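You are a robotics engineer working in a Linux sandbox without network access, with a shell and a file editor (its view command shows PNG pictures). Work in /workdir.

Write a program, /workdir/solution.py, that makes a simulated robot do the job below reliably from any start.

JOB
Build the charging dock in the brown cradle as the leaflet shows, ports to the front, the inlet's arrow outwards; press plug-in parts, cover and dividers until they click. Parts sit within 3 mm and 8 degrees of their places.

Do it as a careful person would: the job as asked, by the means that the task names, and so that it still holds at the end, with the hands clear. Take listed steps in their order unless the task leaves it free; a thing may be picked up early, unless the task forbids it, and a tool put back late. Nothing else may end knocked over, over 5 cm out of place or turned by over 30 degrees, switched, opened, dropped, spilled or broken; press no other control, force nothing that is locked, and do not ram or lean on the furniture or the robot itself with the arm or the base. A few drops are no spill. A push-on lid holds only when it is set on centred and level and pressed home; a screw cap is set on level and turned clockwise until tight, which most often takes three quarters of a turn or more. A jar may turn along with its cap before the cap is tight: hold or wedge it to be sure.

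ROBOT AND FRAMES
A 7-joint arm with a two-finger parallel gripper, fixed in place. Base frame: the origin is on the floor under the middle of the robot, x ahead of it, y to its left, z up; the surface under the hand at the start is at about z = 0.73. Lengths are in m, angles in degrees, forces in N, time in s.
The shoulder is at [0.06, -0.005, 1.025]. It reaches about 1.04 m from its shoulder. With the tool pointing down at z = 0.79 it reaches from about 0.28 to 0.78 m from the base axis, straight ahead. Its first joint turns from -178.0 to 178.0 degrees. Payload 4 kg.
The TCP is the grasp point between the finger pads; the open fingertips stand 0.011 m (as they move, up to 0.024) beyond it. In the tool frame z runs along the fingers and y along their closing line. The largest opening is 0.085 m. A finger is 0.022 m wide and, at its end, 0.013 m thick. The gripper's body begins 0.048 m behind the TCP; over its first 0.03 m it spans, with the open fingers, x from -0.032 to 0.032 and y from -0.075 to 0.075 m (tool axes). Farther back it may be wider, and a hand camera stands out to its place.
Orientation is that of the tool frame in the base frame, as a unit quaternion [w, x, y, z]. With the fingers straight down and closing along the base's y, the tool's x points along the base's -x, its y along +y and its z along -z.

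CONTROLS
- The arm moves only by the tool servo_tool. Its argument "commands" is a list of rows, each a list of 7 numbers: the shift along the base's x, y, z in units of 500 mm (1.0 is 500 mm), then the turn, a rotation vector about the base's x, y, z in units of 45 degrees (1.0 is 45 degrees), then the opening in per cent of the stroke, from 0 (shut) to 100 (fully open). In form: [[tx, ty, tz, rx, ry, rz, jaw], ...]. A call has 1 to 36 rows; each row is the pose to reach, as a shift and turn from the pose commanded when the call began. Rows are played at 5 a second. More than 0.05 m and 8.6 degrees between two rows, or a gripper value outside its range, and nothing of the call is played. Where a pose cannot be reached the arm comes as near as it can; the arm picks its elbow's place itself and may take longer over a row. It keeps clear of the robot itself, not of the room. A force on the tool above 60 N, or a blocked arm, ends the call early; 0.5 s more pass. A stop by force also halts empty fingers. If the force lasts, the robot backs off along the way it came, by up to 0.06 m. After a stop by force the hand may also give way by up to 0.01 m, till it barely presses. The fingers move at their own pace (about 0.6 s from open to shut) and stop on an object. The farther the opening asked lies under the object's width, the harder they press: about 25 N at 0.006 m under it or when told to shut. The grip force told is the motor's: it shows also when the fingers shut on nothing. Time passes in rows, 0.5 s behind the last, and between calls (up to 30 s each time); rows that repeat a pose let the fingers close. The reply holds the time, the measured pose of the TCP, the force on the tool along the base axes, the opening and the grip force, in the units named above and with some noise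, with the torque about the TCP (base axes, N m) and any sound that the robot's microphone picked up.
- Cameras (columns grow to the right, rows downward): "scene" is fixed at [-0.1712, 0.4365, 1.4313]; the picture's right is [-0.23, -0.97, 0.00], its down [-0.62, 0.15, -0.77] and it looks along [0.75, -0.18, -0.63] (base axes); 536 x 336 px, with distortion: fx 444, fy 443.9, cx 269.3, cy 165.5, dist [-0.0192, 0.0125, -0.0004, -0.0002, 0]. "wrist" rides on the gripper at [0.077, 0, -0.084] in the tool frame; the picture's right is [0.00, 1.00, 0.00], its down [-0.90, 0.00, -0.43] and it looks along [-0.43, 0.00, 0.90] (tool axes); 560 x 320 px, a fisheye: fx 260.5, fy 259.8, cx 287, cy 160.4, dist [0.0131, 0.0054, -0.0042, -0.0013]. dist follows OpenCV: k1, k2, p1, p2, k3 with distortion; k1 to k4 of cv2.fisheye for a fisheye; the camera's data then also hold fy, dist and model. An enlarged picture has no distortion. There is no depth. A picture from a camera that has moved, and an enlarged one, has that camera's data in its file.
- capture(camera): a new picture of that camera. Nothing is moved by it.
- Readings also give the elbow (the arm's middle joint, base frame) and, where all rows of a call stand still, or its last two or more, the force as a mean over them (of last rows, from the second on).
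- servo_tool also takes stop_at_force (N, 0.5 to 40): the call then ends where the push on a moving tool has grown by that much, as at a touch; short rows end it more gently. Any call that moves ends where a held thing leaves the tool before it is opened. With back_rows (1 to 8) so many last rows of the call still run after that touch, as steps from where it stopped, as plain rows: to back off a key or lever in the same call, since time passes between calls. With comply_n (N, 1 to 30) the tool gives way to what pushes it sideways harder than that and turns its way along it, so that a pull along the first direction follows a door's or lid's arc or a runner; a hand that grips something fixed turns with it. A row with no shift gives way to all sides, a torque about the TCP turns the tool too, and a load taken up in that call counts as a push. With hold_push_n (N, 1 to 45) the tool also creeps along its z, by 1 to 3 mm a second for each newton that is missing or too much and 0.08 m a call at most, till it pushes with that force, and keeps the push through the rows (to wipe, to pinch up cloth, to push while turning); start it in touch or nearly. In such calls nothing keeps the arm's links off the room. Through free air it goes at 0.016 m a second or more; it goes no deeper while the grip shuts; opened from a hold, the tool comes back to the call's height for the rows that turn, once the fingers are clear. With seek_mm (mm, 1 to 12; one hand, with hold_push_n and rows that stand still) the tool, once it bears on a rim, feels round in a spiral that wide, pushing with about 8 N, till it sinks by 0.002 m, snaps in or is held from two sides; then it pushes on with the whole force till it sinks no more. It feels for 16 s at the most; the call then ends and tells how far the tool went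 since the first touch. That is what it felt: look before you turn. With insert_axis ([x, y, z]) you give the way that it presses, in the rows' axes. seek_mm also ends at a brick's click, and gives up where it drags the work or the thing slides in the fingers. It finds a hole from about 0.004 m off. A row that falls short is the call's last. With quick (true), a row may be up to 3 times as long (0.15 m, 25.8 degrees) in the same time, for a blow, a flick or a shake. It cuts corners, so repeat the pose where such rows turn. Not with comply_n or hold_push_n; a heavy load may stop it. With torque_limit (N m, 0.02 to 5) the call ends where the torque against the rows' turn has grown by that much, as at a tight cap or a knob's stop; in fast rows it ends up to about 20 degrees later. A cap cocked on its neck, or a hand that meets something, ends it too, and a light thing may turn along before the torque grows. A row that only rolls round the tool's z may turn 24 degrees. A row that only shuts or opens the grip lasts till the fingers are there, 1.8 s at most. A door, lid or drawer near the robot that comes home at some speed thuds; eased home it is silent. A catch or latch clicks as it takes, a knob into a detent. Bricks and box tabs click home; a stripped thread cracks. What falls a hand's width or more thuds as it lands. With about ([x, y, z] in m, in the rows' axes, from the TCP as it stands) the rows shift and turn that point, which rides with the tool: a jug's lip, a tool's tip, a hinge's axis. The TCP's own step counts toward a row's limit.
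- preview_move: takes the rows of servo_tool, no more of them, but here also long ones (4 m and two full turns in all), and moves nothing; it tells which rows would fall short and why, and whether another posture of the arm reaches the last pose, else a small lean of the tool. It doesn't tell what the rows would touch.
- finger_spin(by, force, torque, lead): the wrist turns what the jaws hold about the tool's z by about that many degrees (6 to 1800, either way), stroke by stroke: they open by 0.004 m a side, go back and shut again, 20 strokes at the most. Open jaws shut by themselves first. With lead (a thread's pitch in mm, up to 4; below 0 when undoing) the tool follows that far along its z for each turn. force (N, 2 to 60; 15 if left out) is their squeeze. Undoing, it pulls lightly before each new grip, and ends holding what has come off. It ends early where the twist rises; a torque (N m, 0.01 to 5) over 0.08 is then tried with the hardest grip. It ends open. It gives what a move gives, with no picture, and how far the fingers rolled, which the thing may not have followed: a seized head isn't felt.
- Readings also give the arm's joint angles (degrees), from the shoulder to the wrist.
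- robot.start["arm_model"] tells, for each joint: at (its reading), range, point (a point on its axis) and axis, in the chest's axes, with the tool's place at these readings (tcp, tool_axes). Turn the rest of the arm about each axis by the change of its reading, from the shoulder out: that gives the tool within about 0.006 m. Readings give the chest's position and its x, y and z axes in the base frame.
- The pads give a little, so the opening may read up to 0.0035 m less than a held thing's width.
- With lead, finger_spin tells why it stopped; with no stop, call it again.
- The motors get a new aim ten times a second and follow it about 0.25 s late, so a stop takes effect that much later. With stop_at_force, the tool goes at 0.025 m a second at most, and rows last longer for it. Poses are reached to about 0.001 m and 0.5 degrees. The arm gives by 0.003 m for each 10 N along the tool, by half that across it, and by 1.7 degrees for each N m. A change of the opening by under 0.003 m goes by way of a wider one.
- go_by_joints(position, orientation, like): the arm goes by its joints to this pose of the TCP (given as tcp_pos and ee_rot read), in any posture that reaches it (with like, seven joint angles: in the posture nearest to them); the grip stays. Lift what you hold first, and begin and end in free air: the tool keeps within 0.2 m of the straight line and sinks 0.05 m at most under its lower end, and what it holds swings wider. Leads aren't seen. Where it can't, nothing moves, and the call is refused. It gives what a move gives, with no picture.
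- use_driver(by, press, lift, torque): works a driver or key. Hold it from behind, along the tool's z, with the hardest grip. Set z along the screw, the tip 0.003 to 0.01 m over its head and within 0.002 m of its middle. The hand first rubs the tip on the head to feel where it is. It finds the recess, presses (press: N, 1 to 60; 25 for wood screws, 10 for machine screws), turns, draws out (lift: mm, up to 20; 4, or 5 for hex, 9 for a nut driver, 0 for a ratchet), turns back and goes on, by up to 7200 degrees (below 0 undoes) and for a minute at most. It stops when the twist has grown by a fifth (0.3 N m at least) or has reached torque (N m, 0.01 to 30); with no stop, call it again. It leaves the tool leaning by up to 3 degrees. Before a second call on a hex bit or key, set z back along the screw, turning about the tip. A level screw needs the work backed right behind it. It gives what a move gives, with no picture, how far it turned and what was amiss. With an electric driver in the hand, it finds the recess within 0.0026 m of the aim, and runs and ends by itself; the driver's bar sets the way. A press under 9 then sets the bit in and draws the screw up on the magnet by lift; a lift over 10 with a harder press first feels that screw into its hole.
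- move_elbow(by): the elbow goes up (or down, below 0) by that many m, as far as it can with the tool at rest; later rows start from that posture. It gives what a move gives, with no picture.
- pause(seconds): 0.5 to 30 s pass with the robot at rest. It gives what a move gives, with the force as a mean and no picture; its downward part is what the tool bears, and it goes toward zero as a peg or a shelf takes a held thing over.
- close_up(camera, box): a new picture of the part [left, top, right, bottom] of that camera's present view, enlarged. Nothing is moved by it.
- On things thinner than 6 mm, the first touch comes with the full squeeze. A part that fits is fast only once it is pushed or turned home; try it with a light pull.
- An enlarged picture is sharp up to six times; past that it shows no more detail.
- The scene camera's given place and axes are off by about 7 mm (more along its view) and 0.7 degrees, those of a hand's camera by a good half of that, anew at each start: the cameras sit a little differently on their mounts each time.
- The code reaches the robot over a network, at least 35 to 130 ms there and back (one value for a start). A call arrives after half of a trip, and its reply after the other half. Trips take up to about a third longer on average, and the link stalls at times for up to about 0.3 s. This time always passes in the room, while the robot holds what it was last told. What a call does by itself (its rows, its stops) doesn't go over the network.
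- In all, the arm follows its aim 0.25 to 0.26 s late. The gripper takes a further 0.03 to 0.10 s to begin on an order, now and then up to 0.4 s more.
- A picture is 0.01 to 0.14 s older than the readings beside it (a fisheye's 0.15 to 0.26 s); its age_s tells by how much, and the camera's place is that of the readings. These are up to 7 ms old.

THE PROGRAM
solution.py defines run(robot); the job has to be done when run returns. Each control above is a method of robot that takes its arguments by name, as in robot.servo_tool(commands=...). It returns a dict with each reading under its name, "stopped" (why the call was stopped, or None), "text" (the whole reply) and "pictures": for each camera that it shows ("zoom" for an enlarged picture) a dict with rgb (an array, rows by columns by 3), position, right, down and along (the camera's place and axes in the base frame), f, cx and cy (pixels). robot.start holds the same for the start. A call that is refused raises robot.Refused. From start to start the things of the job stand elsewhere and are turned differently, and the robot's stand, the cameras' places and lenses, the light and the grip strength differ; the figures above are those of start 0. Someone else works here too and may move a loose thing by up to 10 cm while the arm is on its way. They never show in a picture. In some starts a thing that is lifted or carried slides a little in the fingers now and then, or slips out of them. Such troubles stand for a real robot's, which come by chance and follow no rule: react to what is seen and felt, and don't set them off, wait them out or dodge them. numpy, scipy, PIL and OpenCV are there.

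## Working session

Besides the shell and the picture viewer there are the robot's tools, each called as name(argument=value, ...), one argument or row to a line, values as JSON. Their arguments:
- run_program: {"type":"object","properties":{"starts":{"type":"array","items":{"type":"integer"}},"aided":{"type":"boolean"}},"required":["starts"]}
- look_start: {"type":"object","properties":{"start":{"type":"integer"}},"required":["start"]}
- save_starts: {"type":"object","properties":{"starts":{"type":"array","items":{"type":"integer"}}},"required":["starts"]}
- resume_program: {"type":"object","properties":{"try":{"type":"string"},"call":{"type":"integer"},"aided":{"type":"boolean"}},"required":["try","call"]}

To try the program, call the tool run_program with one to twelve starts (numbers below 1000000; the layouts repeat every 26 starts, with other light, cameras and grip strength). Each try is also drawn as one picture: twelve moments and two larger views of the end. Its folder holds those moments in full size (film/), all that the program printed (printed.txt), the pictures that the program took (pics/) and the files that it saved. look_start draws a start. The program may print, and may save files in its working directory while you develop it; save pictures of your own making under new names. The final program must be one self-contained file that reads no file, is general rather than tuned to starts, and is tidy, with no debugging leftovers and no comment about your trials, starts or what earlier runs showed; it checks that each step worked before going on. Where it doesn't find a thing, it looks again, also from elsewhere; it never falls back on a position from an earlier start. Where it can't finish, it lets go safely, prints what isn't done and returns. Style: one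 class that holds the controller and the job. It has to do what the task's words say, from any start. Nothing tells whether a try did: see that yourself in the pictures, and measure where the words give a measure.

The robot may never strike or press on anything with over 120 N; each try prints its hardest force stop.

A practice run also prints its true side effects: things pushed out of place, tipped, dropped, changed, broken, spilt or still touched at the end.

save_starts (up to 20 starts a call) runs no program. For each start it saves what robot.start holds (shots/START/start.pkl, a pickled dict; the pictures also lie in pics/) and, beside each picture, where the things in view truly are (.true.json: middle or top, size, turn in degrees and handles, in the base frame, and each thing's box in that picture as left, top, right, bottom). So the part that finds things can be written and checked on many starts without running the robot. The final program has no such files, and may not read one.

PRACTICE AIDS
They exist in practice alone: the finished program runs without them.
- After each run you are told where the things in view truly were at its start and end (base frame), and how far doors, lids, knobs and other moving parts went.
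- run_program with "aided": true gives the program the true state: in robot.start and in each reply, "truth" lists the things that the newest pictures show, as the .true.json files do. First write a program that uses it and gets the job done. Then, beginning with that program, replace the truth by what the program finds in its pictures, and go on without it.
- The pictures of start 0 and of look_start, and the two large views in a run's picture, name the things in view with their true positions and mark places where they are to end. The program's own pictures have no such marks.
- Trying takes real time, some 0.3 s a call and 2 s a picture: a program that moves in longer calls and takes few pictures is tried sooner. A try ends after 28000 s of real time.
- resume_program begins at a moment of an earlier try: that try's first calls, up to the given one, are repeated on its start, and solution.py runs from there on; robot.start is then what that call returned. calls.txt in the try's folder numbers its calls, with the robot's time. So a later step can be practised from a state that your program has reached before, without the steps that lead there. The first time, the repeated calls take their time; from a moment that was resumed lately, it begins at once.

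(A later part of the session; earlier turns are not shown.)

```bash
cd /workdir; sed -n 276,296p src/60_job.py; cat src/35_find.py
```

```text
        seats = [s for s in STANDS + STEPS if s.host == 'tray' or self.one(s.host).seat] if kind in PLATES else []
        slots = [[place.pose @ pose(R=turn(1, lean)) for lean in (0, -7, 7, -14, 14)] for place in self.places_for(seats, kind, False)
                 if gap(placed(SHAPES[kind].boxes, place.pose), self.boxes_of_things(*self.all_of(*LARGE, 'cradle'), *but)) > 0]
        world = Record(ground=np.vstack(ground), firm=np.vstack(firm), loose=self.boxes_of_things(*bases, *but), slots=slots,
                       screens=self.obstacles(*but)[1:], mirages=self.mirages.get(kind, ()), guesses=guesses)
        alike = self.boxes_of_things(*but, *(t for t in self.things if t.kind != kind))
        return search(kind, count, [masked(view, alike) for view in views], area, world)

    def find_workplace(self):
        """Finds the cradle, the tray and the leaflet, calibrates the hand's camera on them and takes stock."""
        self.bench = self.find_bench()
        if self.bench is None:
            raise Trouble('the cradle was not found')
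        cradle, tray, leaflet = map(self.one, BY_CRADLE)
        for thing in (cradle, tray, leaflet):
            thing.pose = self.bench @ BY_CRADLE[thing.kind]
        self.unseen = placed(span(*WORK_AREA, (0, 65)), self.bench)
        views = self.survey()
        views.append(self.look(apply(tray.pose, (0, 20, 14)), 240, 250, slant=52, room=25))
        for thing in (cradle, tray):
            thing.pose = climb(thing.shape, nearby(thing.shape, thing.pose, views), views, (5, 2.5), 1)[0]


# ---------------------------------------------------------------- finding things in pictures

# Ranges of hue (degrees), of saturation plus a quarter of the brightness (per cent), and of brightness (to 255).
ANY = (-999, 999)
COLOURS = dict(
    green=((105, 162), (27, 70), ANY), brown=((12, 31), (40, 78), ANY), beige=((30, 62), (24, 56), (85, 999)),
    white=(ANY, (-9, 45), (150, 999)), grey=(ANY, (-9, 31), (80, 200)), slate=(ANY, (-9, 28), (-99, 125)),
    pale=(ANY, (-9, 40), (90, 999)), steel=(ANY, (-9, 31), (45, 200)),
    blue=((198, 235), (42, 999), ANY), orange=((16, 37), (76, 999), ANY), red=((-12, 14), (52, 999), ANY),
    yellow=((37, 64), (62, 999), ANY), gold=((31, 52), (42, 85), ANY), teal=((156, 192), (36, 999), ANY))


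def colour_map(view, colour):
    """How far each pixel is of a colour, from 0 to 1."""
    if colour == 'dark':
        return np.maximum(colour_map(view, 'slate'), np.clip((42 - np.max(cv2.split(blurred(view)), 0)) / 10, 0, 1))
    if colour == 'rough':
        size = 2 * int(1.3 * view.f / view.distance) + 1
        return cv2.dilate(length(edge_map(view)), np.ones((size, size)))
    if colour == 'recess':
        light, size = np.mean(cv2.split(blurred(view)), 0), 2 * int(6 * view.f / view.distance) + 3
        dip = cv2.morphologyEx(light, cv2.MORPH_BLACKHAT, np.ones((size, size)))
        return np.clip((dip / (light + dip + 10) - 0.1) / 0.15, 0, 1)
    if colour in ('fins', 'mark'):
        light = np.min(cv2.split(blurred(view)), 0)
        size = 2 * int((1.3 if colour == 'fins' else 7) * view.f / view.distance) + 3
        thin = cv2.morphologyEx(light, cv2.MORPH_TOPHAT, np.ones((size, size))) / (light + 20)
        if colour == 'mark':
            return np.clip((thin - 0.25) / 0.15, 0, 1) * np.clip((light - 70) / 30, 0, 1)
        stripes = np.clip((thin - 0.12) / 0.12, 0, 1) * np.clip((light - 60) / 30, 0, 1)
        return np.minimum(cv2.blur(stripes, (2 * size - 1,) * 2) * 3, 1)
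    hue, saturation, brightness = cv2.split(cv2.cvtColor(blurred(view), cv2.COLOR_RGB2HSV))
    share = 1.0
    for value, (low, high), soft in zip(((hue + 30) % 360 - 30, 100 * saturation + brightness / 10, brightness),
                                        COLOURS[colour], (5, 8, 25)):
        share = share * np.clip(np.minimum(value - low, high - value) / soft + 0.5, 0, 1)
    return share


def edge_map(view):
    """Edges as vectors of twice their angle, so that both senses of an edge look alike."""
    image = blurred(view)
    dx, dy = (cv2.Sobel(image, cv2.CV_32F, *order, scale=1 / 4) for order in ((1, 0), (0, 1)))
    vectors = np.dstack([dot(dx, dx) - dot(dy, dy), 2 * dot(dx, dy)])
    strength = np.sqrt(length(vectors)) / (length(image) + 60)
    share = np.clip((strength - 0.02) / 0.05, 0, 1) * np.minimum(strength / cv2.dilate(strength + 1e-6, np.ones((3, 3))), 1) ** 2
    return unit(vectors) * share[..., None]


def read(view, name, pixels, blur=0.0):
    """Values of a colour's map or of the edges' map, blurred by about so many mm."""
    level = int(round(2 * np.log2(max(blur * view.f / view.distance, 1))))
    if (name, 0) not in view.layers:
        view.layers[name, 0] = (edge_map(view) if name == 'edges' else colour_map(view, name)).astype(np.float32)
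    if (name, level) not in view.layers:
        sigma = 2 ** (level / 2)
        shrink = max(1, int(sigma / 1.4))
        small = cv2.resize(view.layers[name, 0], np.maximum(view.size // shrink, 1), interpolation=cv2.INTER_AREA)
        gain = float(np.hypot(1, sigma)) if name == 'edges' else 1
        view.layers[name, level] = gain * cv2.GaussianBlur(small, (0, 0), sigma / shrink)
    image = view.layers[name, level]
    scale = image.shape[1::-1] / view.size
    return sample(image, pixels if (scale == 1).all() else pixels * scale + (scale - 1) / 2)


def contrast(shape, poses, view, blur):
    """For many poses: how far the skin's colour ends at each point of the body's silhouette, and which points count."""
    R, at = poses[:, :3, :3].transpose(0, 2, 1), poses[:, None, :3, 3]
    points, faces = shape.points[shape.body[::2]], shape.faces[shape.body[::2]]
    rays = (view.camera[:3, 3] - at) @ R.transpose(0, 2, 1) - points
    (inner, seen), (outer, clear) = (
        open_to(view, (points + faces.sum(1) * (shape.radius[0] / 1.2 + side * max(blur, 1))) @ R + at) for side in SIDES)
    seen &= clear & ((dot(rays, faces[:, 0]) > 0) != (dot(rays, faces[:, 1]) > 0))
    return (read(view, shape.skin, inner, blur) - read(view, shape.skin, outer, blur)) * seen, seen


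def likeness(shape, poses, views, blur):
    """How well the views' colours and edges agree with a shape at each of many poses."""
    R, at = poses[:, :3, :3].transpose(0, 2, 1), poses[:, None, :3, 3]
    some = slice(None, None, len(shape.points) // 70 + 1)
    spots, points, along = shape.spots @ R + at, shape.points[some] @ R + at, shape.along[some] @ R
    totals = np.zeros((6, len(poses)))
    for view in in_turn(views):
        eye = (view.camera[:3, 3] - at) @ R.transpose(0, 2, 1)
        pixels, seen = open_to(view, spots)
        weight = seen * np.abs(shape.weights) * np.clip(4 * dot(unit(eye - shape.spots), shape.normals), 0, 1)
        for colour in set(shape.colours):
            these = shape.colours == colour
            value = read(view, colour, pixels[:, these], blur)
            totals[0] += (np.where(shape.weights[these] > 0, value, 1 - value) * weight[:, these]).sum(1)
        totals[1] += weight.sum(1)
        pixels, seen = open_to(view, points)
        rays = eye - shape.points[some]
        seen &= (dot(rays, shape.faces[some, 0]) > 0) | (dot(rays, shape.faces[some, 1]) > 0)
        dx, dy = np.moveaxis(unit(project(view, points + along)[0] - pixels), 2, 0)
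        edges = read(view, 'edges', pixels, blur)
        totals[2] += (np.minimum(edges[..., 0] * (dy * dy - dx * dx) - edges[..., 1] * 2 * dx * dy, 1) * seen).sum(1)
        totals[3] += seen.sum(1)
        if shape.skin:
            totals[4:] += np.sum(contrast(shape, poses, view, blur), 2)
    return totals[0] / (totals[1] + 2) + totals[2] / (totals[3] + 10) + totals[4] / (totals[5] + 5)


def climb(shape, poses, views, steps, keep, level=True):
    """Lets each pose climb by random steps to where it is most like the views; the best ones are returned first."""
    chance, poses = np.random.default_rng(0), np.array(poses)
    arm = np.linalg.norm(shape.size) / 2
    for step in steps:
        for size in (step, step / 2):
            twist = chance.normal(size=(len(poses), 14, 6)) * size * (1, 1, not level, not level, not level, 1)
            twist[:, 0] = 0
            tried = np.repeat(poses, 14, 0)
            middles = tried[:, :3, :3] @ shape.middle + tried[:, :3, 3] + twist.reshape(-1, 6)[:, :3]
            tried[:, :3, :3] = Rotation.from_rotvec(twist.reshape(-1, 6)[:, 3:] / arm).as_matrix() @ tried[:, :3, :3]
            tried[:, :3, 3] = middles - tried[:, :3, :3] @ shape.middle
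            scores = likeness(shape, tried, views, 0.6 * step).reshape(-1, 14)
            poses = tried.reshape(-1, 14, 4, 4)[np.arange(len(poses)), scores.argmax(1)]
        order = np.argsort(-scores.max(1))[:max(keep, len(poses) // 2)]
        poses = poses[order]
    return poses[:keep]


def nearby(shape, T, views):
    """The few level poses near a pose in which a large thing is most like the views."""
    poses = np.array([T @ flat(x, y, 0, yaw) for x in range(-80, 81, 5) for y in range(-40, 41, 5) for yaw in range(-6, 7, 3)])
    scores = np.concatenate([likeness(shape, part, views, 4) for part in np.array_split(poses, 4)])
    return poses[np.argsort(-scores)[:5]]


def peaks(views, colour, area, heights, size, screens=NO_BOXES):
    """The points at some heights over a level grid round which the views show a colour over about this size, the best first."""
    grid = area + np.outer(heights, (0, 0, 1))[:, None, None]
    total, count = np.zeros((2,) + grid.shape[:3])
    for view in in_turn(views):
        pixels, seen = open_to(view, grid)
        for level, clear in zip(grid, seen):
            clear[clear] = ~hidden(level[clear], view.camera[:3, 3], screens)
        total += read(view, colour, pixels, 1.5) * seen
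        count += seen
    share, width = total / (count + (0.3 if len(grid) == 1 else 1)), size / length(area[0, 1] - area[0, 0]) * np.array([0, 1, 1])
    share = ndimage.gaussian_filter(share, width / 3.5) - 0.7 * ndimage.gaussian_filter(share, width)
    found = (share >= ndimage.maximum_filter(share, (width + (3, 0, 0)).astype(int) | 1)) & (share > 0.1 / np.sqrt(len(grid)))
    return grid[found][np.argsort(-share[found])]


def level_grid(T, xs, ys, z, pitch):
    return apply(T, np.stack(np.meshgrid(np.arange(*xs, pitch), np.arange(*ys, pitch), [z]), -1)[:, :, 0])


def within(area, point):
    return length((area - point)[..., :2]).min() < 5


def cropped(views, point, size):
    """The parts of those views, five at most, that best show a field of this size round a point."""
    parts = []
    for view in views:
        (middle,), (depth,) = project(view, point[None])
        half = size / 2 * view.f / max(depth, 50)
        low, high = (np.clip(middle + s * half, 0, view.size).astype(int) for s in SIDES)
        if depth > 50 and (high - low).min() > half:
            window = np.s_[low[1]:high[1], low[0]:high[0]]
            parts.append(Record(rgb=view.rgb[window], camera=view.camera, f=view.f, middle=view.middle - low, size=high - low,
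                                distance=depth, covered=np.ascontiguousarray(view.covered[window]), layers={}))
    return sorted(parts, key=lambda part: -np.prod(part.size) * part.distance / part.f ** 2)[:5]


def views_of(shape, T, views):
    return cropped(views, apply(T, shape.spots.mean(0)), 50 + length(shape.size))


def agreement(shape, T, views, screens=NO_BOXES):
    """The share of a shape's visible spots that have their colour in the views."""
    spots, normals = apply(T, shape.spots), shape.normals @ T[:3, :3].T
    screens, hits, total = np.vstack([grown(placed(shape.boxes, T), -0.45), screens]), 0, 1
    for view in views:
        eye = view.camera[:3, 3]
        pixels, seen = open_to(view, spots)
        seen &= ~hidden(spots + normals, eye, screens)
        weight = seen * np.abs(shape.weights) * np.clip(4 * dot(unit(eye - spots), normals) - 0.4, 0, 1)
        for colour in set(shape.colours[weight > 0]):
            these = shape.colours == colour
            value = read(view, colour, pixels[these])
            hits += np.where(shape.weights[these] > 0, value, 1 - value) @ weight[these]
        total += weight.sum()
    return hits / total


def verdict(shape, T, views, screens=NO_BOXES):
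    """From 0 to 1: how well the views bear out a shape's edges and colours."""
    shares = [support(shape, T, views, screens), agreement(shape, T, views, screens)]
    if shape.skin:
        totals, points = np.array([0.0, 3.0]), apply(T, shape.points[shape.body[::2]])
        for view in views:
            totals += np.concatenate(contrast(shape, T[None], view, 0)) @ ~hidden(points, view.camera[:3, 3], screens)
        shares.append(np.clip(1.15 * totals[0] / totals[1], 0, 1))
    return np.prod(shares) ** (1 / len(shares))


QUARTER_TURNS = Rotation.create_group('O').as_matrix().round()
FACES_DOWN = [np.eye(3), turn(0, -90), turn(0, 90), turn(1, 90), turn(1, -90), turn(0, 180)]


def resting(shape, R):
    """The pose of a shape with these axes that stands on z = 0 with its middle over the origin."""
    return pose((*-(R @ shape.middle)[:2], -(shape.hull @ R[2]).min()), R)


def levelled(shape, T):
    """The nearest pose in which one of a shape's faces is level."""
    k = np.abs(T[2, :3]).argmax()
    R = Rotation.align_vectors([(0, 0, 1)], [T[:3, k] * np.sign(T[2, k])])[0].as_matrix() @ T[:3, :3]
    return pose(apply(T, shape.middle) - R @ shape.middle, R)


def plumb(points, boxes):
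    """For each box and each point, whether the point lies over or under the box."""
    axes = boxes[:, 6:].reshape(-1, 3, 3)
    local = ((points - boxes[:, None, :3]) * (1, 1, 0)) @ axes
    return (np.abs(local) < boxes[:, None, 3:6]).all(2)


def floors_at(point, boxes, reach):
    """The heights of the highest of some level boxes under a point and round it."""
    spots = point + reach * np.array([(0, 0, 0), (1, 0, 0), (-1, 0, 0), (0, 1, 0), (0, -1, 0)])
    tops = boxes[:, 2] + boxes[:, 5]
    return np.unique(np.where(plumb(spots, boxes), tops[:, None], tops.min()).max(0).round(1))


def lies_flat(kind, T):
    return kind in PLATES and abs(T[2, 0]) > 0.997


def bedded(shape, T, boxes):
    """The nearest pose in which a face is level and rests on the boxes under it, if these are close."""
    T = levelled(shape, T)
    drop = apply(T, shape.hull)[:, 2].min() - floors_at(apply(T, shape.middle), boxes, 0)[0]
    return shifted(T, (0, 0, -drop)) if abs(drop) < 2 else T


def footing(shape, T, world):
    """From 0 to 1: how likely it is that a thing rests like this."""
    boxes = placed(shape.boxes, T)
    afloat, sunk = gap(boxes, np.vstack([world.ground, world.loose]), 10), -gap(boxes, world.firm, 1) * (shape is not SHAPES['cover'])
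    leaning, on_edge = np.abs(T[2, :3]).max() < 0.96, shape.size[0] < 6 and abs(T[2, 0]) < 0.4
    return (1 - 0.03 * np.clip(max(afloat, sunk) - 1, 0, 8)) * (1 - 0.04 * leaning - 0.04 * (T[2, 2] < 0.98) - 0.15 * on_edge)


def best_fit(shape, poses, views, screens, spread=(3, 3, 3, 8, 8, 8), reaches=(2, 1.2, 0.7), odds=lambda T: 1):
    """The verdict and pose of the best of some poses, after fitting each."""
    poses = [fit(shape, T, views, screens, reaches, (T, np.eye(3), spread)) for T in poses]
    return max(((verdict(shape, T, views, screens) * odds(T), T) for T in poses), key=lambda found: found[0])


LEVEL = (5, 5, 0.3, 0.1, 0.1, 5)
STANDING = (1, 1, 0.5, 2, 3, 2)
LEANING = (2, 2, 0.5, 4, 4, 3)


def flipped(shape, T, axis):
    """The pose in which a thing's body takes the same room, turned half round one of its axes."""
    body = flat(0, 0, shape.boxes[0, 2])
    return T @ body @ pose(R=turn(axis, 180)) @ inverse(body)


def lead(kind, T, views, screens):
    """By how much the views bear out a pose better than they do the thing turned end for end."""
    shape = SHAPES[kind]
    turned = [flipped(shape, T, axis) for axis in ((0, 1, 2) if kind == 'inlet' else (2,))]
    scores = [np.sqrt(support(shape, U, views, screens) * agreement(shape, U, views, screens)) for U in (T, *turned)]
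    return scores[0] - max(scores[1:])


def match_large(shape, seed, floor, views, screens, odds):
    """The verdict and best pose of a large thing that stands on its foot near a seed."""
    starts = [flat(*seed[:2], floor, yaw) @ flat(x * shape.size[0], 0)
              for yaw in range(0, 360, 15) for x in (-0.25, 0, 0.25)]
    poses = [T @ flat(0, 0, 0, yaw) for T in climb(shape, starts, views, (14, 8, 4, 2), 2) for yaw in (0, 180)]
    return best_fit(shape, poses, views, screens, LEVEL, (4, 2, 1.2, 0.7), odds)


def righted(shape, found, views, screens, odds):
    """The best verdict and pose of a small thing, after trying its body turned onto each of its other faces."""
    if found[0] < 0.3:
        return found
    body = pose(shape.boxes[0, :3])
    others = [found[1] @ body @ pose(R=R) @ inverse(body) for R in QUARTER_TURNS]
    others = sorted(others, key=lambda T: -verdict(shape, T, views, screens) * odds(T))[:8]
    return max(found, best_fit(shape, others, views, screens, reaches=(3, 2, 1.2, 0.7), odds=odds), key=lambda f: f[0])


def match_small(shape, starts, views, screens, odds):
    """The verdict and best pose of a small thing that may stand, lie or lean near some starting poses."""
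    wide = (7, 5) * int(shape.size.max() > 40)
    level = climb(shape, starts, views, (*wide, 4, 2.5, 1.5), 12)
    upright = climb(shape, starts[starts[:, 2, 2] > 0.9], views, (*wide, 4, 2.5, 1.5, 0.8), 2)
    free = climb(shape, [*level, *upright], views, (*wide[1:], 4, 3, 2, 1.2, 0.7), 3, level=False)
    found = max(best_fit(shape, [*level[:2], *free], views, screens, odds=odds),
                best_fit(shape, upright, views, screens, LEVEL, odds=odds), key=lambda f: f[0])
    return righted(shape, found, views, screens, odds)


def match_tumbled(kind, seed, views, screens, odds):
    """The verdict and best pose of a thing that may lie any way near a seed."""
    shape, chance, large = SHAPES[kind], np.random.default_rng(0), kind in LARGE
    R = Rotation.from_quat(chance.normal(size=(40000 if large else 2500, 4))).as_matrix()
    R = R[(np.abs(R[:, 2, 0]) < 0.4) & (R[:, 2, 2] > -0.2)] if large else R
    step = np.sqrt(shape.size.max()) * (0.7 if large else 0.85)
    starts = np.tile(np.eye(4), (len(R), 1, 1))
    starts[:, :3, :3] = R
    starts[:, :3, 3] = seed - R @ shape.middle + chance.normal(size=(len(R), 3)) * ((22, 22, 10) if large else step)
    scores = np.concatenate([likeness(shape, part, views, 0.7 * step) for part in np.array_split(starts, len(R) // 1000)])
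    poses = climb(shape, starts[np.argsort(-scores)[:128]], views, np.geomspace(step, 1, 7), 4, level=False)
    if large:
        poses = [T if T[2, 2] > -0.2 else flipped(shape, T, 0) for T in poses]
        return best_fit(shape, poses + [flipped(shape, T, 2) for T in poses], views, screens, reaches=(4, 2, 1.2, 0.7), odds=odds)
    return righted(shape, best_fit(shape, poses, views, screens, odds=odds), views, screens, odds)


def search(kind, count, views, area, world):
    """Up to count things of a kind within a level grid, as (verdict, pose), the best first.

    world has the boxes of the ground that they may stand on, of its firm part without pockets, of the loose things and
    of all that screens the view; for each of its slots, the poses in which such a thing may stand there; its mirages
    are points where a closer look has found no such thing, and its guesses are poses that one may be near.
    """
    shape, (colour, height, size) = SHAPES[kind], SIGNS_OF[kind]
    field = 2 * shape.size[0] if kind in LARGE else 30 + 1.7 * shape.size.max()

    def trust(point):
        return 0.85 ** sum(length((point - mirage)[:2]) < 15 for mirage in world.mirages)

    def odds(T):
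        return footing(shape, T, world)

    def sifted(found):
        kept, taken = [], world.loose
        for score, T in sorted(found, key=lambda f: -f[0] * trust(apply(f[1], shape.middle))):
            if len(kept) < count and gap(placed(shape.boxes, T), taken) > -min(3, shape.size.min() / 4):
                kept.append((score, T))
                taken = np.vstack([taken, placed(shape.boxes, T)])
        return kept

    def sure(found):
        return [T for score, T in sifted(found) if score > 0.68]

    guesses = [T for T in world.guesses if within(area, apply(T, shape.middle))]
    found = [best_fit(shape, [T], views_of(shape, T, views), world.screens, odds=lambda T: 0.97) for T in guesses]
    found += [best_fit(shape, poses, views_of(shape, poses[0], views), world.screens, LEANING, (3, 2, 1.2, 0.7))
              for poses in world.slots if within(area, poses[0][:3, 3])]
    if len(sure(found)) < count or guesses:
        seeds = peaks(views, colour, area, [height], size, world.screens)
        seeds = seeds[~plumb(seeds, world.loose).any(0)]
        if kind in LARGE:
            found += [match_large(shape, seed, floor, cropped(views, seed, field), world.screens, odds)
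                      for seed in seeds[:3] for floor in floors_at(seed, world.ground, 0)]
        else:
            trials = []
            for seed in seeds[:16]:
                near = cropped(views, seed, field)
                starts = np.array([flat(*seed[:2], floor, yaw) @ resting(shape, R) for floor in floors_at(seed, world.ground, 10)
                                   for R in FACES_DOWN for yaw in range(0, 360, 30)])
                first = starts[np.argsort(-likeness(shape, starts, near, 3))[:8]]
                trials.append((trust(seed) * likeness(shape, climb(shape, first, near, (4, 2), 1), near, 1)[0], starts, seed))
            trials.sort(key=lambda trial: -trial[0])
            found += [match_small(shape, starts, cropped(views, seed, field), world.screens, odds) for _, starts, seed in trials[:count + 2]]
    if len(sure(found)) < count and kind != 'tray':
        views = [masked(view, np.vstack([NO_BOXES] + [placed(shape.boxes, T) for T in sure(found)])) for view in views]
        seeds = peaks(views, colour, area[::2, ::2], range(8, 72, 9), size, world.screens)
        near = [T for _, T in sifted(found)[len(sure(found)):][:1]] + guesses
        for seed in [apply(T, shape.middle) for T in near] + list(seeds[:count + 2]):
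            if len(sure(found)) < count:
                found.append(match_tumbled(kind, seed, cropped(views, seed, field), world.screens, odds))
    return sifted(found)
```

```bash
cd /workdir; cat src/40_grips.py; cat src/25_models.py
```

```text
# ---------------------------------------------------------------- grips

PAD = np.array([(x, 0, z) for x in np.arange(-10, 11, 2) for z in np.arange(-23.25, 0, 1.5)])
PAD_CELL = 3.0
MARGINS = (6.0, 3.0, 1.7)

# The boxes by which the large parts are held, with the middle of their weight.
HANDLES = dict(case=(np.vstack([span((-25, 25), (-26.7, 26.7), (12, 17.5)), span((-25, 25), (-29, 29), (0, 12))]), (0, 0, 7)),
               cover=(span((-25, 25), (-29, 29), (0, 36)), (0, 0, 24)),
               board=(np.vstack([span((-11.85, 11.85), (4, 18), (1.6, 16.3)), span((-8, 8), (0.75, 21.25), (1.6, 16.8))]), (0, 4, 5)))


def grip_set(rows, own=NO_BOXES, rough=False):
    """Grips from rows of (the tool's pose in the part's frame, width, weakness); own are the part's boxes to keep off."""
    tools, widths, weakness = map(np.array, zip(*rows))
    return Record(tools=tools, widths=widths, weakness=weakness, own=own, rough=rough)


def grazing_grips(shape):
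    """Ways to pinch a flat-lying plate by its side edges, with a corner of each fingertip just over the floor."""
    thickness, width, tall = shape.size
    for side, pitch, height in itertools.product(SIDES, (0, 30, 45, 60), (25, 30, 37)):
        R = turn(2, 90 - 90 * side) @ turn(1, 90 + pitch)
        corner = np.array([side * (thickness / 2 - 0.7), 0, height])
        if height < tall - 3:
            yield pose(corner + 11 * R[:, 0] - tip_of(width) * R[:, 2], R), width, 3 + abs(height - tall / 2) / 20


@functools.cache
def grips_of(kind):
    """The ways to pinch a kind of part between two of its faces."""
    shape = SHAPES[kind]
    handle, weight_at = HANDLES.get(kind, (shape.boxes, shape.boxes[0, :3]))
    hull, rows = corners(handle).reshape(-1, 3), []
    axes = dict(case=(1,), cover=(1,), board=(0, 1)).get(kind, range(3))
    for axis, pitch in itertools.product(axes, range(0, 360, 15)):
        R = np.roll(np.eye(3), axis - 1, 0) @ turn(1, pitch)
        if kind in LARGE and R[2, 2] > -0.7:
            continue
        low, high = (hull @ R[:, 2]).min(), (hull @ R[:, 2]).max()
        depths = np.arange(low + 4.5, min(high + 2, low + 26), 1.75)
        sideways = weight_at @ R[:, 0] + np.array([0, -3, 3, -7, 7] + [-12, 12] * (kind == 'board'))
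        tips = np.array([(x, 0, z) for x in sideways for z in depths]) @ R.T
        over = (np.delete(np.abs((tips[:, None] + PAD @ R.T)[:, :, None] - handle[:, :3]) - handle[:, 3:6], axis, 3) < 0).all(3)
        faces = [np.where(over, s * handle[:, axis] + handle[:, 3 + axis], -99).max(2) for s in SIDES]
        outer = [face.max(1) for face in faces]
        touch = (faces[0] > outer[0][:, None] - 0.3) & (faces[1] > outer[1][:, None] - 0.3) & over.any(2)
        for tip, patch, left, right in zip(tips, touch, *outer):
            if patch.sum() * PAD_CELL >= 15 and not (kind == 'divider' and 10 < left + right < 40):
                tip[axis], middle = (right - left) / 2, PAD[patch].mean(0)
                lever = np.linalg.norm(np.delete(tip + R @ middle - weight_at, axis) * (1, 1))
                weakness = 70 / (patch.sum() * PAD_CELL) + 0.05 * abs(middle[0]) + lever * (0.1 if kind in LARGE else 0.02)
                rows.append((pose(tip - tip_of(left + right) * R[:, 2], R), left + right, weakness))
    if kind in PLATES:
        rows += grazing_grips(shape)
    rows += [(T @ flat(0, 0, 0, 180), width, weakness) for T, width, weakness in rows]
    return grip_set(rows, shape.boxes[gaps(shape.boxes, handle) > -3] if kind == 'board' else NO_BOXES)


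def grabs_of(shape, T):
    """Rough ways to pinch a small part as it lies, with the pads askew to its faces."""
    rows = []
    for heading, pitch, roll in itertools.product(range(0, 360, 12), range(-60, 61, 15), range(-30, 31, 10)):
        R = T[:3, :3].T @ pointing(heading, pitch) @ turn(0, roll)
        across, (x, _, z) = shape.hull @ R[:, 1], shape.boxes[0, :3] @ R
        width, skew = np.ptp(across), np.degrees(np.arccos(min(np.abs(R[:, 1]).max(), 1)))
        rows += [(pose(R @ (x, across.min() + width / 2, z + beyond - tip_of(width)), R), width, skew / 6 + 6 / (beyond + 1.5))
                 for beyond in (0, 2.5, 5)]
    return grip_set(rows, rough=True)


def grabs_across(shape):
    """Rough ways to pinch a large part across its length, by two edges if need be."""
    rows, section = [], shape.hull * (0, 1, 1)
    for roll, heading, pitch in itertools.product(range(-150, 151, 6), (0, 180), (-25, 0, 25)):
        R = turn(0, roll) @ pointing(heading, pitch)
        _, across, depth = (section @ R).T
        ends = [depth[side * across > (side * across).max() - 1.5].min() for side in SIDES]
        width, skew = np.ptp(across), abs((roll + 45) % 90 - 45)
        middle = R @ (shape.middle @ R[:, 0], across.min() + width / 2, max(ends) - tip_of(width))
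        if np.ptp(ends) < 26:
            rows += [(pose(middle + beyond * R[:, 2] + (x, 0, 0), R), width, skew / 8 + abs(x) / 12 + 12 / beyond)
                     for beyond in (4, 8) for x in (0, -20, 20, -40, 40)]
    return grip_set(rows, rough=True)


@functools.cache
def hand_round(width, margin):
    return hand_boxes(min(width + 2 * margin, STROKE), width)


def room_for(tools, widths, margin, around):
    """The clearance of the hand at each of many poses, with its fingers a margin away from widths."""
    hands = np.array([hand_round(width, margin) for width in widths.round(1)])
    return gaps(placed(hands, tools).reshape(-1, 15), around, 7).reshape(len(tools), -1).min(1)


def grip_costs(arm, grips, T, around, among=True):
    """For each grip on a part at a pose: its cost (infinite where it cannot be), the fingers' margin and the arm's posture."""
    tools, around = T @ grips.tools, np.vstack([around, placed(grips.own, T)])
    costs, best, joints = np.full(len(tools), np.inf), np.zeros(len(tools)), np.zeros((len(tools), 7))
    index = np.nonzero((tools[:, 2, 2] < -0.2) & among)[0]
    q, strain = postures(arm, tools[index])
    joints[index] = q[np.arange(len(index)), strain.argmin(1)]
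    on_the_way = [strain_of(arm, poses) for poses in (hovering(tools[index]), flat(0, 0, 45) @ tools[index])]
    strain = np.max([strain.min(1), *on_the_way], 0) + 3 * (1 + tools[index, 2, 2])
    open_yet = np.isfinite(strain)
    for margin in MARGINS:
        index, strain = index[open_yet], strain[open_yet]
        if not len(index):
            break
        room = np.minimum(room_for(tools[index], grips.widths[index], margin, around), margin)
        cost = np.where(room > 0.3, 3 / (np.abs(room) + 0.3) + strain, np.inf)
        best[index] = np.where(cost < costs[index], margin, best[index])
        costs[index] = np.minimum(cost, costs[index])
        open_yet = (room < 0.6 * margin) & (room > 1 - margin)
    return costs, best, joints


def rake_starts(shape, T, way):
    """Poses of the shut hand just behind a thing, from which it can rake the thing along a level way, and their costs."""
    heading, pitch, roll, height, aside = np.random.default_rng(0).uniform((0, 0, 0, 0.2, -6), (360, 68, 360, 0.7, 6), (24000, 5)).T
    R = turns(2, heading) @ turns(1, 180 - pitch) @ turns(2, roll)
    fingers = [(11 * a, b * (8 if back < 5 else 13.5), tip_of(0) - back) for a in SIDES for b in SIDES for back in range(0, 37, 3)]
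    hull, points, across = apply(T, shape.hull), fingers @ R.swapaxes(1, 2), np.cross((0, 0, 1), way)
    z = hull[:, 2].min() + height * np.ptp(hull[:, 2]) - points[..., 2].min(1)
    low = points[..., 2] + z[:, None] < hull[:, 2].max() + 1
    behind = (hull @ way).min() - np.where(low, points @ way, -np.inf).max(1) - 3
    beside = apply(T, shape.middle) @ across - np.average(points @ across, 1, low) + aside
    tools = np.tile(np.eye(4), (len(R), 1, 1))
    tools[:, :3, :3], tools[:, :3, 3] = R, np.column_stack([behind, beside, z]) @ np.array([way, across, (0, 0, 1)])
    return tools, 4 * height + 3 * (1 + R[:, 2, 2]) + 3 * np.abs(across @ R[:, :, :2] / np.hypot(R[:, 0, :2], R[:, 1, :2])).min(1)


# ---------------------------------------------------------------- the things on the bench
# Each has its origin in the middle of its foot, x to the right and y to the back as it sits in the dock.

SIDES = (-1, 1)
FRONT, BACK, DOWN = (0, -1, 0), (0, 1, 0), (0, 0, -1)
PORT_COLOURS = ('blue', 'orange', 'blue', 'blue', 'orange')
PORT_XS = (-50, -25, 0, 25, 50)
SLOT_XS = (-66, -22, 22, 66)
TRAY_SLOTS = [(-143.5, 17.1, 4.2)] + [(41 * i, 13.2, 3.6) for i in (-0.5, 0.5, 1.5, 2.5, 3.5)]


def port_shape(colour, wide, high):
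    """A module with its blade below and its connector in front."""
    mouth = [(a * wide / 2, -9, 18.4 + b * high / 2) for a, b in ((-1, -1), (1, -1), (1, 1), (-1, 1))]
    return make_shape(2.5, block(0, 0, 18, 14, 6, 26, 0.8), block(0, 0, 12, 2.4, 0, 6, 0.2), figure(mouth, FRONT),
                      solid((-wide / 2, wide / 2), (-9, -7), (18.4 - high / 2, 18.4 + high / 2)),
                      coat(colour, 18, 14, 6, 26, count=2), paint(colour, (-3, 0, 3), 7, 18.4, BACK, 2),
                      paint(colour, (-3, 0, 3), -9, 18.4, FRONT, -2),
                      *[paint('gold', (-3, 3), 1.2 * s, 2.5, (0, s, 0), 0.5) for s in SIDES],
                      *[paint(colour, (-3, 3), 1.2 * s, 2.5, (0, s, 0), -0.5) for s in SIDES],
                      paint(colour, (-3, 0, 3), 0, 0, DOWN, -2), paint('rough', (-4, 0, 4), (-1, 1), 26, weight=-1.5),
                      paint('rough', (-3, 3), 7, (16, 20), BACK, -1), skin=colour)


def divider_shape():
    """A plate with round upper corners and a tab below."""
    arc = [(11 + 12 * np.cos(a), 42 + 12 * np.sin(a)) for a in np.radians(np.linspace(0, 90, 5))]
    line, plate = [(23, 6), *arc, *[(-y, z) for y, z in arc[::-1]], (-23, 6)], solid((-2.5, 2.5), (-17, 17), (6, 54))
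    for a, b in zip(line, line[1:] + line[:1]):
        out = unit(np.array([0, b[1] - a[1], a[0] - b[0]]))
        plate.edges += [(np.array([2.5 * s, *a]), np.array([2.5 * s, *b]), np.array([s, 0.0, 0]), out, 0.0) for s in SIDES]
        if min(a[1], b[1]) > 30:
            plate.spots.append(((0, *np.mean([a, b], 0)), out, 'teal', 1.0))
    faces = [part for s in SIDES for part in (paint('teal', 2.5 * s, (-19, 0, 19), (10, 28, 46), (s, 0, 0), 0.5),
                                              paint('teal', 2.5 * s, (-10, 10), 3, (s, 0, 0), 0.5),
                                              paint('teal', 0, (-20, 20), 1, (s, 0, 0), -1))]
    return make_shape(3, plate, solid((-2.5, 2.5), (-23, 23), (6, 47)), block(0, 0, 4.5, 30, 0, 6), *faces, skin='teal')


SLOPE = pose((0, 0, 3.4), turn(0, 60))
SHEET = apply(SLOPE, [(-210, 2, 0), (210, 2, 0), (210, 297, 0), (-210, 297, 0)])

SHAPES = dict(
    leaflet=make_shape(
        8, figure(SHEET, SLOPE[:3, 2]), piece(placed(span((-210, 210), (0, 297), (-250, 0)), SLOPE)),
        *[paint('white', (-203, 203), s / 2, 3.4 + 0.866 * s, SLOPE[:3, 2]) for s in (8, 40, 80, 120)],
        paint('green', (-222, 222), (0, 20), 0), paint('green', (-200, -160, 160, 200), -8, 0)),
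    cradle=make_shape(
        6, block(0, 0, 222, 90, 0, 16, 0.3, 'top', False), rim(0, 0, 189.6, 59.6, 14), rim(0, -39, 50.2, 9.2, 16),
        solid((-111, 111), (-45, 45), (0, 8)), *[solid((-111, 111), (29.8 * s, 45 * s), (8, 16)) for s in SIDES],
        *[solid((94.8 * s, 111 * s), (-30, 30), (8, 16)) for s in SIDES],
        paint('brown', np.linspace(-106, 106, 11), 39, 16), paint('brown', (-106, -80, -50, 50, 80, 106), -39, 16),
        paint('brown', (-106, 106), (-20, 0, 20), 16), paint('brown', (-70, -25, 25, 70), 0, 8),
        paint('brown', (-22, 0, 22), -39, 16, weight=-1)),
    tray=make_shape(
        6, block(0, 0, 345, 110, 0, 14, 0, 'top'), rim(-140.7, 24, 19.6, 25.6, 14),
        rim(-46.9, 24, 12, 31.5, 14), *[rim(x, -33, 19.6, 15.7, 14) for x in (-102.5, -61.5)],
        *[rim(x, -33, length, width, 14) for x, length, width in TRAY_SLOTS],
        paint('beige', np.linspace(-167, 167, 9), (-50, -12, 50), 14),
        paint('beige', np.linspace(-160, 160, 5), (-63, 63), 14, weight=-0.5),
        paint('beige', (-181, 181), (-40, 0, 40), 14, weight=-1)),
    case=make_shape(
        4, block(0, 0, 188, 58, 0, 11, 0.8, 'top', False), block(0, 0, 183.2, 53.4, 11, 17.5, 0, 'top', False),
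        rim(5, 0, 131, 47.2, 16.3), rim(-65.5, 0, 3.6, 47.2, 16.3), rim(-79.5, 0, 19.5, 25, 16.3),
        rim(83.2, 0, 11.6, 30.9, 16.3), solid((-94, 94), (-29, 29), (0, 4)),
        *[solid((-94, 94), (23.6 * s, 29 * s), (0, 11)) for s in SIDES],
        *[solid((-91.6, 91.6), (23.6 * s, 26.7 * s), (11, 17.5)) for s in SIDES],
        *[solid(x, (-24, 24), (0, 17.5)) for x in ((-91.6, -89.3), (-69.7, -67.3), (-63.7, -60.5), (70.5, 77.4), (89, 91.6))],
        *[solid(x, (y * s, 24 * s), (0, 17.5)) for s in SIDES for x, y in (((-90, -69), 12.5), ((77, 90), 15.5))],
        paint('grey', np.linspace(-50, 60, 6), (-12, 12), 7), paint('grey', (-88, -76, 74, 88), (-22, 22), 17.5),
        paint('grey', np.linspace(-60, 60, 5), (-26, 26), 17.5),
        *[paint('steel', np.linspace(-85, 85, 7), 29 * s, 5.5, (0, s, 0), 0.7) for s in SIDES]),
    board=make_shape(
        3, block(0, 0, 130, 46, 0, 1.6, 0, 'top'), *[block(x, -15.5, 19, 9, 1.6, 9, 0.4, 'above') for x in PORT_XS],
        *[rim(x, -15.5, 12.8, 3.3, 7.9) for x in PORT_XS], block(-50.8, 12.6, 23, 10, 1.6, 9.3, 0.4, 'above'),
        block(0, 11, 16, 20.5, 1.6, 17.6, 1.5, 'above'), block(0, 11, 23.7, 14, 1.6, 16.3, 0.3, 'above'),
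        *[block(26 * s, 12.5, 10, 4, 1.6, 13.6, 0.5, 'above') for s in SIDES], solid((40, 63), (7, 19), (1.6, 15)),
        *[paint(c, (x - 7, x + 7), (-19, -12), 9) for x, c in zip(PORT_XS, PORT_COLOURS)],
        paint('red', (-59, -43), (9, 16), 9.3), paint('yellow', (-4, 4), (5, 11, 17), 17.6)),
    cover=make_shape(
        4, block(0, 0, 188, 58, 0, 36, 0, 'above'), *[rim(x, 0, 5.75, 30.75, 35.2) for x in SLOT_XS],
        paint('white', (-89, -78, -44, 0, 44, 78, 89), (-24, 0, 24), 36), paint('white', SLOT_XS, (-8, 8), 36, weight=-1),
        *[paint('pale', (-88, -72, 72, 88), 29 * s, (5, 31), (0, s, 0), 0.7) for s in SIDES],
        paint('recess', np.add(PORT_XS, 5), -29, 17.5, FRONT, 3), paint('recess', np.subtract(PORT_XS, 5), 29, 17.5, BACK, -3)),
    blue=port_shape('blue', 13.2, 5.5),
    orange=port_shape('orange', 8.5, 3.2),
    fuse=make_shape(2.5, block(0, 0, 22, 11, 6, 25, 0.8), block(0, 0, 16, 3, 0, 6, 0.2), coat('red', 22, 11, 6, 25, count=2),
                    *[paint('red', (-4, 4), 1.5 * s, 2.5, (0, s, 0), -1) for s in SIDES],
                    paint('red', (-4, 0, 4), 0, 0, DOWN, -2), skin='red'),
    sink=make_shape(
        2.5, block(0, 0, 18, 14, 0, 18, 0.3, solid=False), solid((-9, 9), (-7, 7), (0, 26)),
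        *[block(3.36 * i - 8.4, 0, 1.2, 14, 18, 26, 0, 'above', False) for i in range(6)],
        paint('fins', (-6, -2, 2, 6), (-4, 0, 4), 26), *[paint('fins', (-5, 0, 5), 7 * s, 23, (0, s, 0), 0.5) for s in SIDES]),
    inlet=make_shape(
        2.5, block(0, 0, 18.6, 24, 0, 25.6, 0.5), figure([(-6.4, 0, 25.6), (4.1, 5.5, 25.6), (4.1, -5.5, 25.6)]),
        coat('dark', 18.6, 24, 0, 25.6, count=2), paint('mark', -3, (-4, 4), 25.6, weight=-2),
        paint('mark', 2.6, (-3, 0, 3), 25.6, weight=2), paint('mark', (-3, -0.5), 0, 25.6, weight=2),
        paint('mark', (-2, 0, 2), (-1, 1), 0, DOWN, -2), paint('slate', 0, (-9, 9), 0, DOWN), skin='dark'),
    fan=make_shape(2.5, block(0, 0, 10, 30, 0, 30, 0.5), coat('dark', 10, 30, 0, 30, count=2),
                   paint('slate', (-2, 2), (-6, 0, 6), 30), skin='dark'),
    wall=make_shape(3, block(0, 0, 3, 46, 0, 33.5, 0.3), coat('yellow', 3, 46, 8, 33.5), skin='yellow'),
    divider=divider_shape())

LARGE = ('tray', 'case', 'cover', 'board')
BLADED = ('blue', 'orange', 'fuse')
PLATES = ('wall', 'divider')

# What gives each kind away: a colour, at about this height and over about this size.
SIGNS_OF = dict(tray=('beige', 14, 80), cover=('white', 36, 50), case=('grey', 8, 50), board=('yellow', 17, 14), blue=('blue', 17, 16),
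                orange=('orange', 20, 16), fuse=('red', 20, 14), inlet=('dark', 24, 20), fan=('slate', 30, 13),
                sink=('fins', 27, 14), wall=('yellow', 14, 35), divider=('teal', 18, 45))


def seat(kind, host, x, y, z, depth, clicks=False, yaw=0):
    """A place for a part in its host's frame; the part slides in over this depth."""
    return Record(kind=kind, host=host, pose=flat(x, y, z, yaw), depth=depth, clicks=clicks)


STEPS = [seat('case', 'cradle', 0, 0, 8, 8), seat('board', 'case', 5, 0, 7.2, 10.3),
         seat('fan', 'case', 83.2, 0, 4, 13.5), seat('wall', 'case', -65.5, 0, 3.6, 13.9), seat('inlet', 'case', -79.5, 0, 4, 13.5),
         *[seat('sink', 'board', x, 12.5, 1.9, 11.7, True) for x in (-26, 26)], seat('fuse', 'board', -50.8, 12.6, 3.3, 6, True),
         *[seat(colour, 'board', x, -15.5, 3, 6, True) for colour, x in zip(PORT_COLOURS, PORT_XS)],
         seat('cover', 'case', 0, 0, 11, 6.5, True), *[seat('divider', 'cover', x, 0, 30, 6, True) for x in SLOT_XS]]
STANDS = [seat('wall', 'tray', -94, 24, 5, 9), *[seat('divider', 'tray', 47 * i, 24, 8, 6) for i in range(4)],
          seat('fuse', 'tray', TRAY_SLOTS[0][0], -33, 8, 6), *[seat(kind, 'tray', -94, 24, 8, 6, yaw=90) for kind in BLADED],
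          *[seat(colour, 'tray', x, -33, 8, 6) for colour in ('blue', 'orange') for x, _, _ in TRAY_SLOTS]]
COUNTS = dict(cover=1, case=1, board=1, blue=3, orange=2, fuse=1, inlet=1, fan=1, sink=2, wall=1, divider=4)
EITHER_WAY = ('fan', 'wall', 'sink', 'fuse', 'divider')
TELLING_AXES = dict(cover=1, blue=1, orange=1, inlet=2)

# The workplace, seen from the cradle: the table, the room's wall and the chargers under test.
TABLE = span((-700, 900), (-260, 330), (-40, 0))
FURNITURE = np.vstack([span((-700, 900), (270, 400), (0, 900)), span((345, 900), (90, 320), (0, 110)),
                       span((360, 900), (-40, 90), (0, 30))])
TABLE_HEIGHT = 730.0
WORK_AREA = ((-390, 365), (-248, 215))
STATIONS = ((0, -10, 0), (-270, 70, 0), (-260, -130, 0), (-20, -150, 0), (240, -140, 0), (230, 20, 0))
BY_CRADLE = dict(cradle=np.eye(4), tray=flat(-110, -125), leaflet=flat(0, 61.3))
BENCH = make_shape(
    20, block(0, 0, 222, 90, 0, 16, 0, 'top'), block(-110, -125, 345, 110, 0, 14, 0, 'top'),
    paint('brown', np.linspace(-100, 100, 7), (-30, 0, 34), 14, weight=2),
    paint('beige', np.linspace(-270, 50, 8), (-168, -140), 14),
    paint('green', np.linspace(-270, 100, 8), -208, 0), paint('green', (135, 200), (-40, 20), 0),
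    *[paint('white', np.linspace(-190, 190, 6), 60 + s / 2, 0.866 * s, (0, -0.866, 0.5)) for s in (30, 150, 260)])
```

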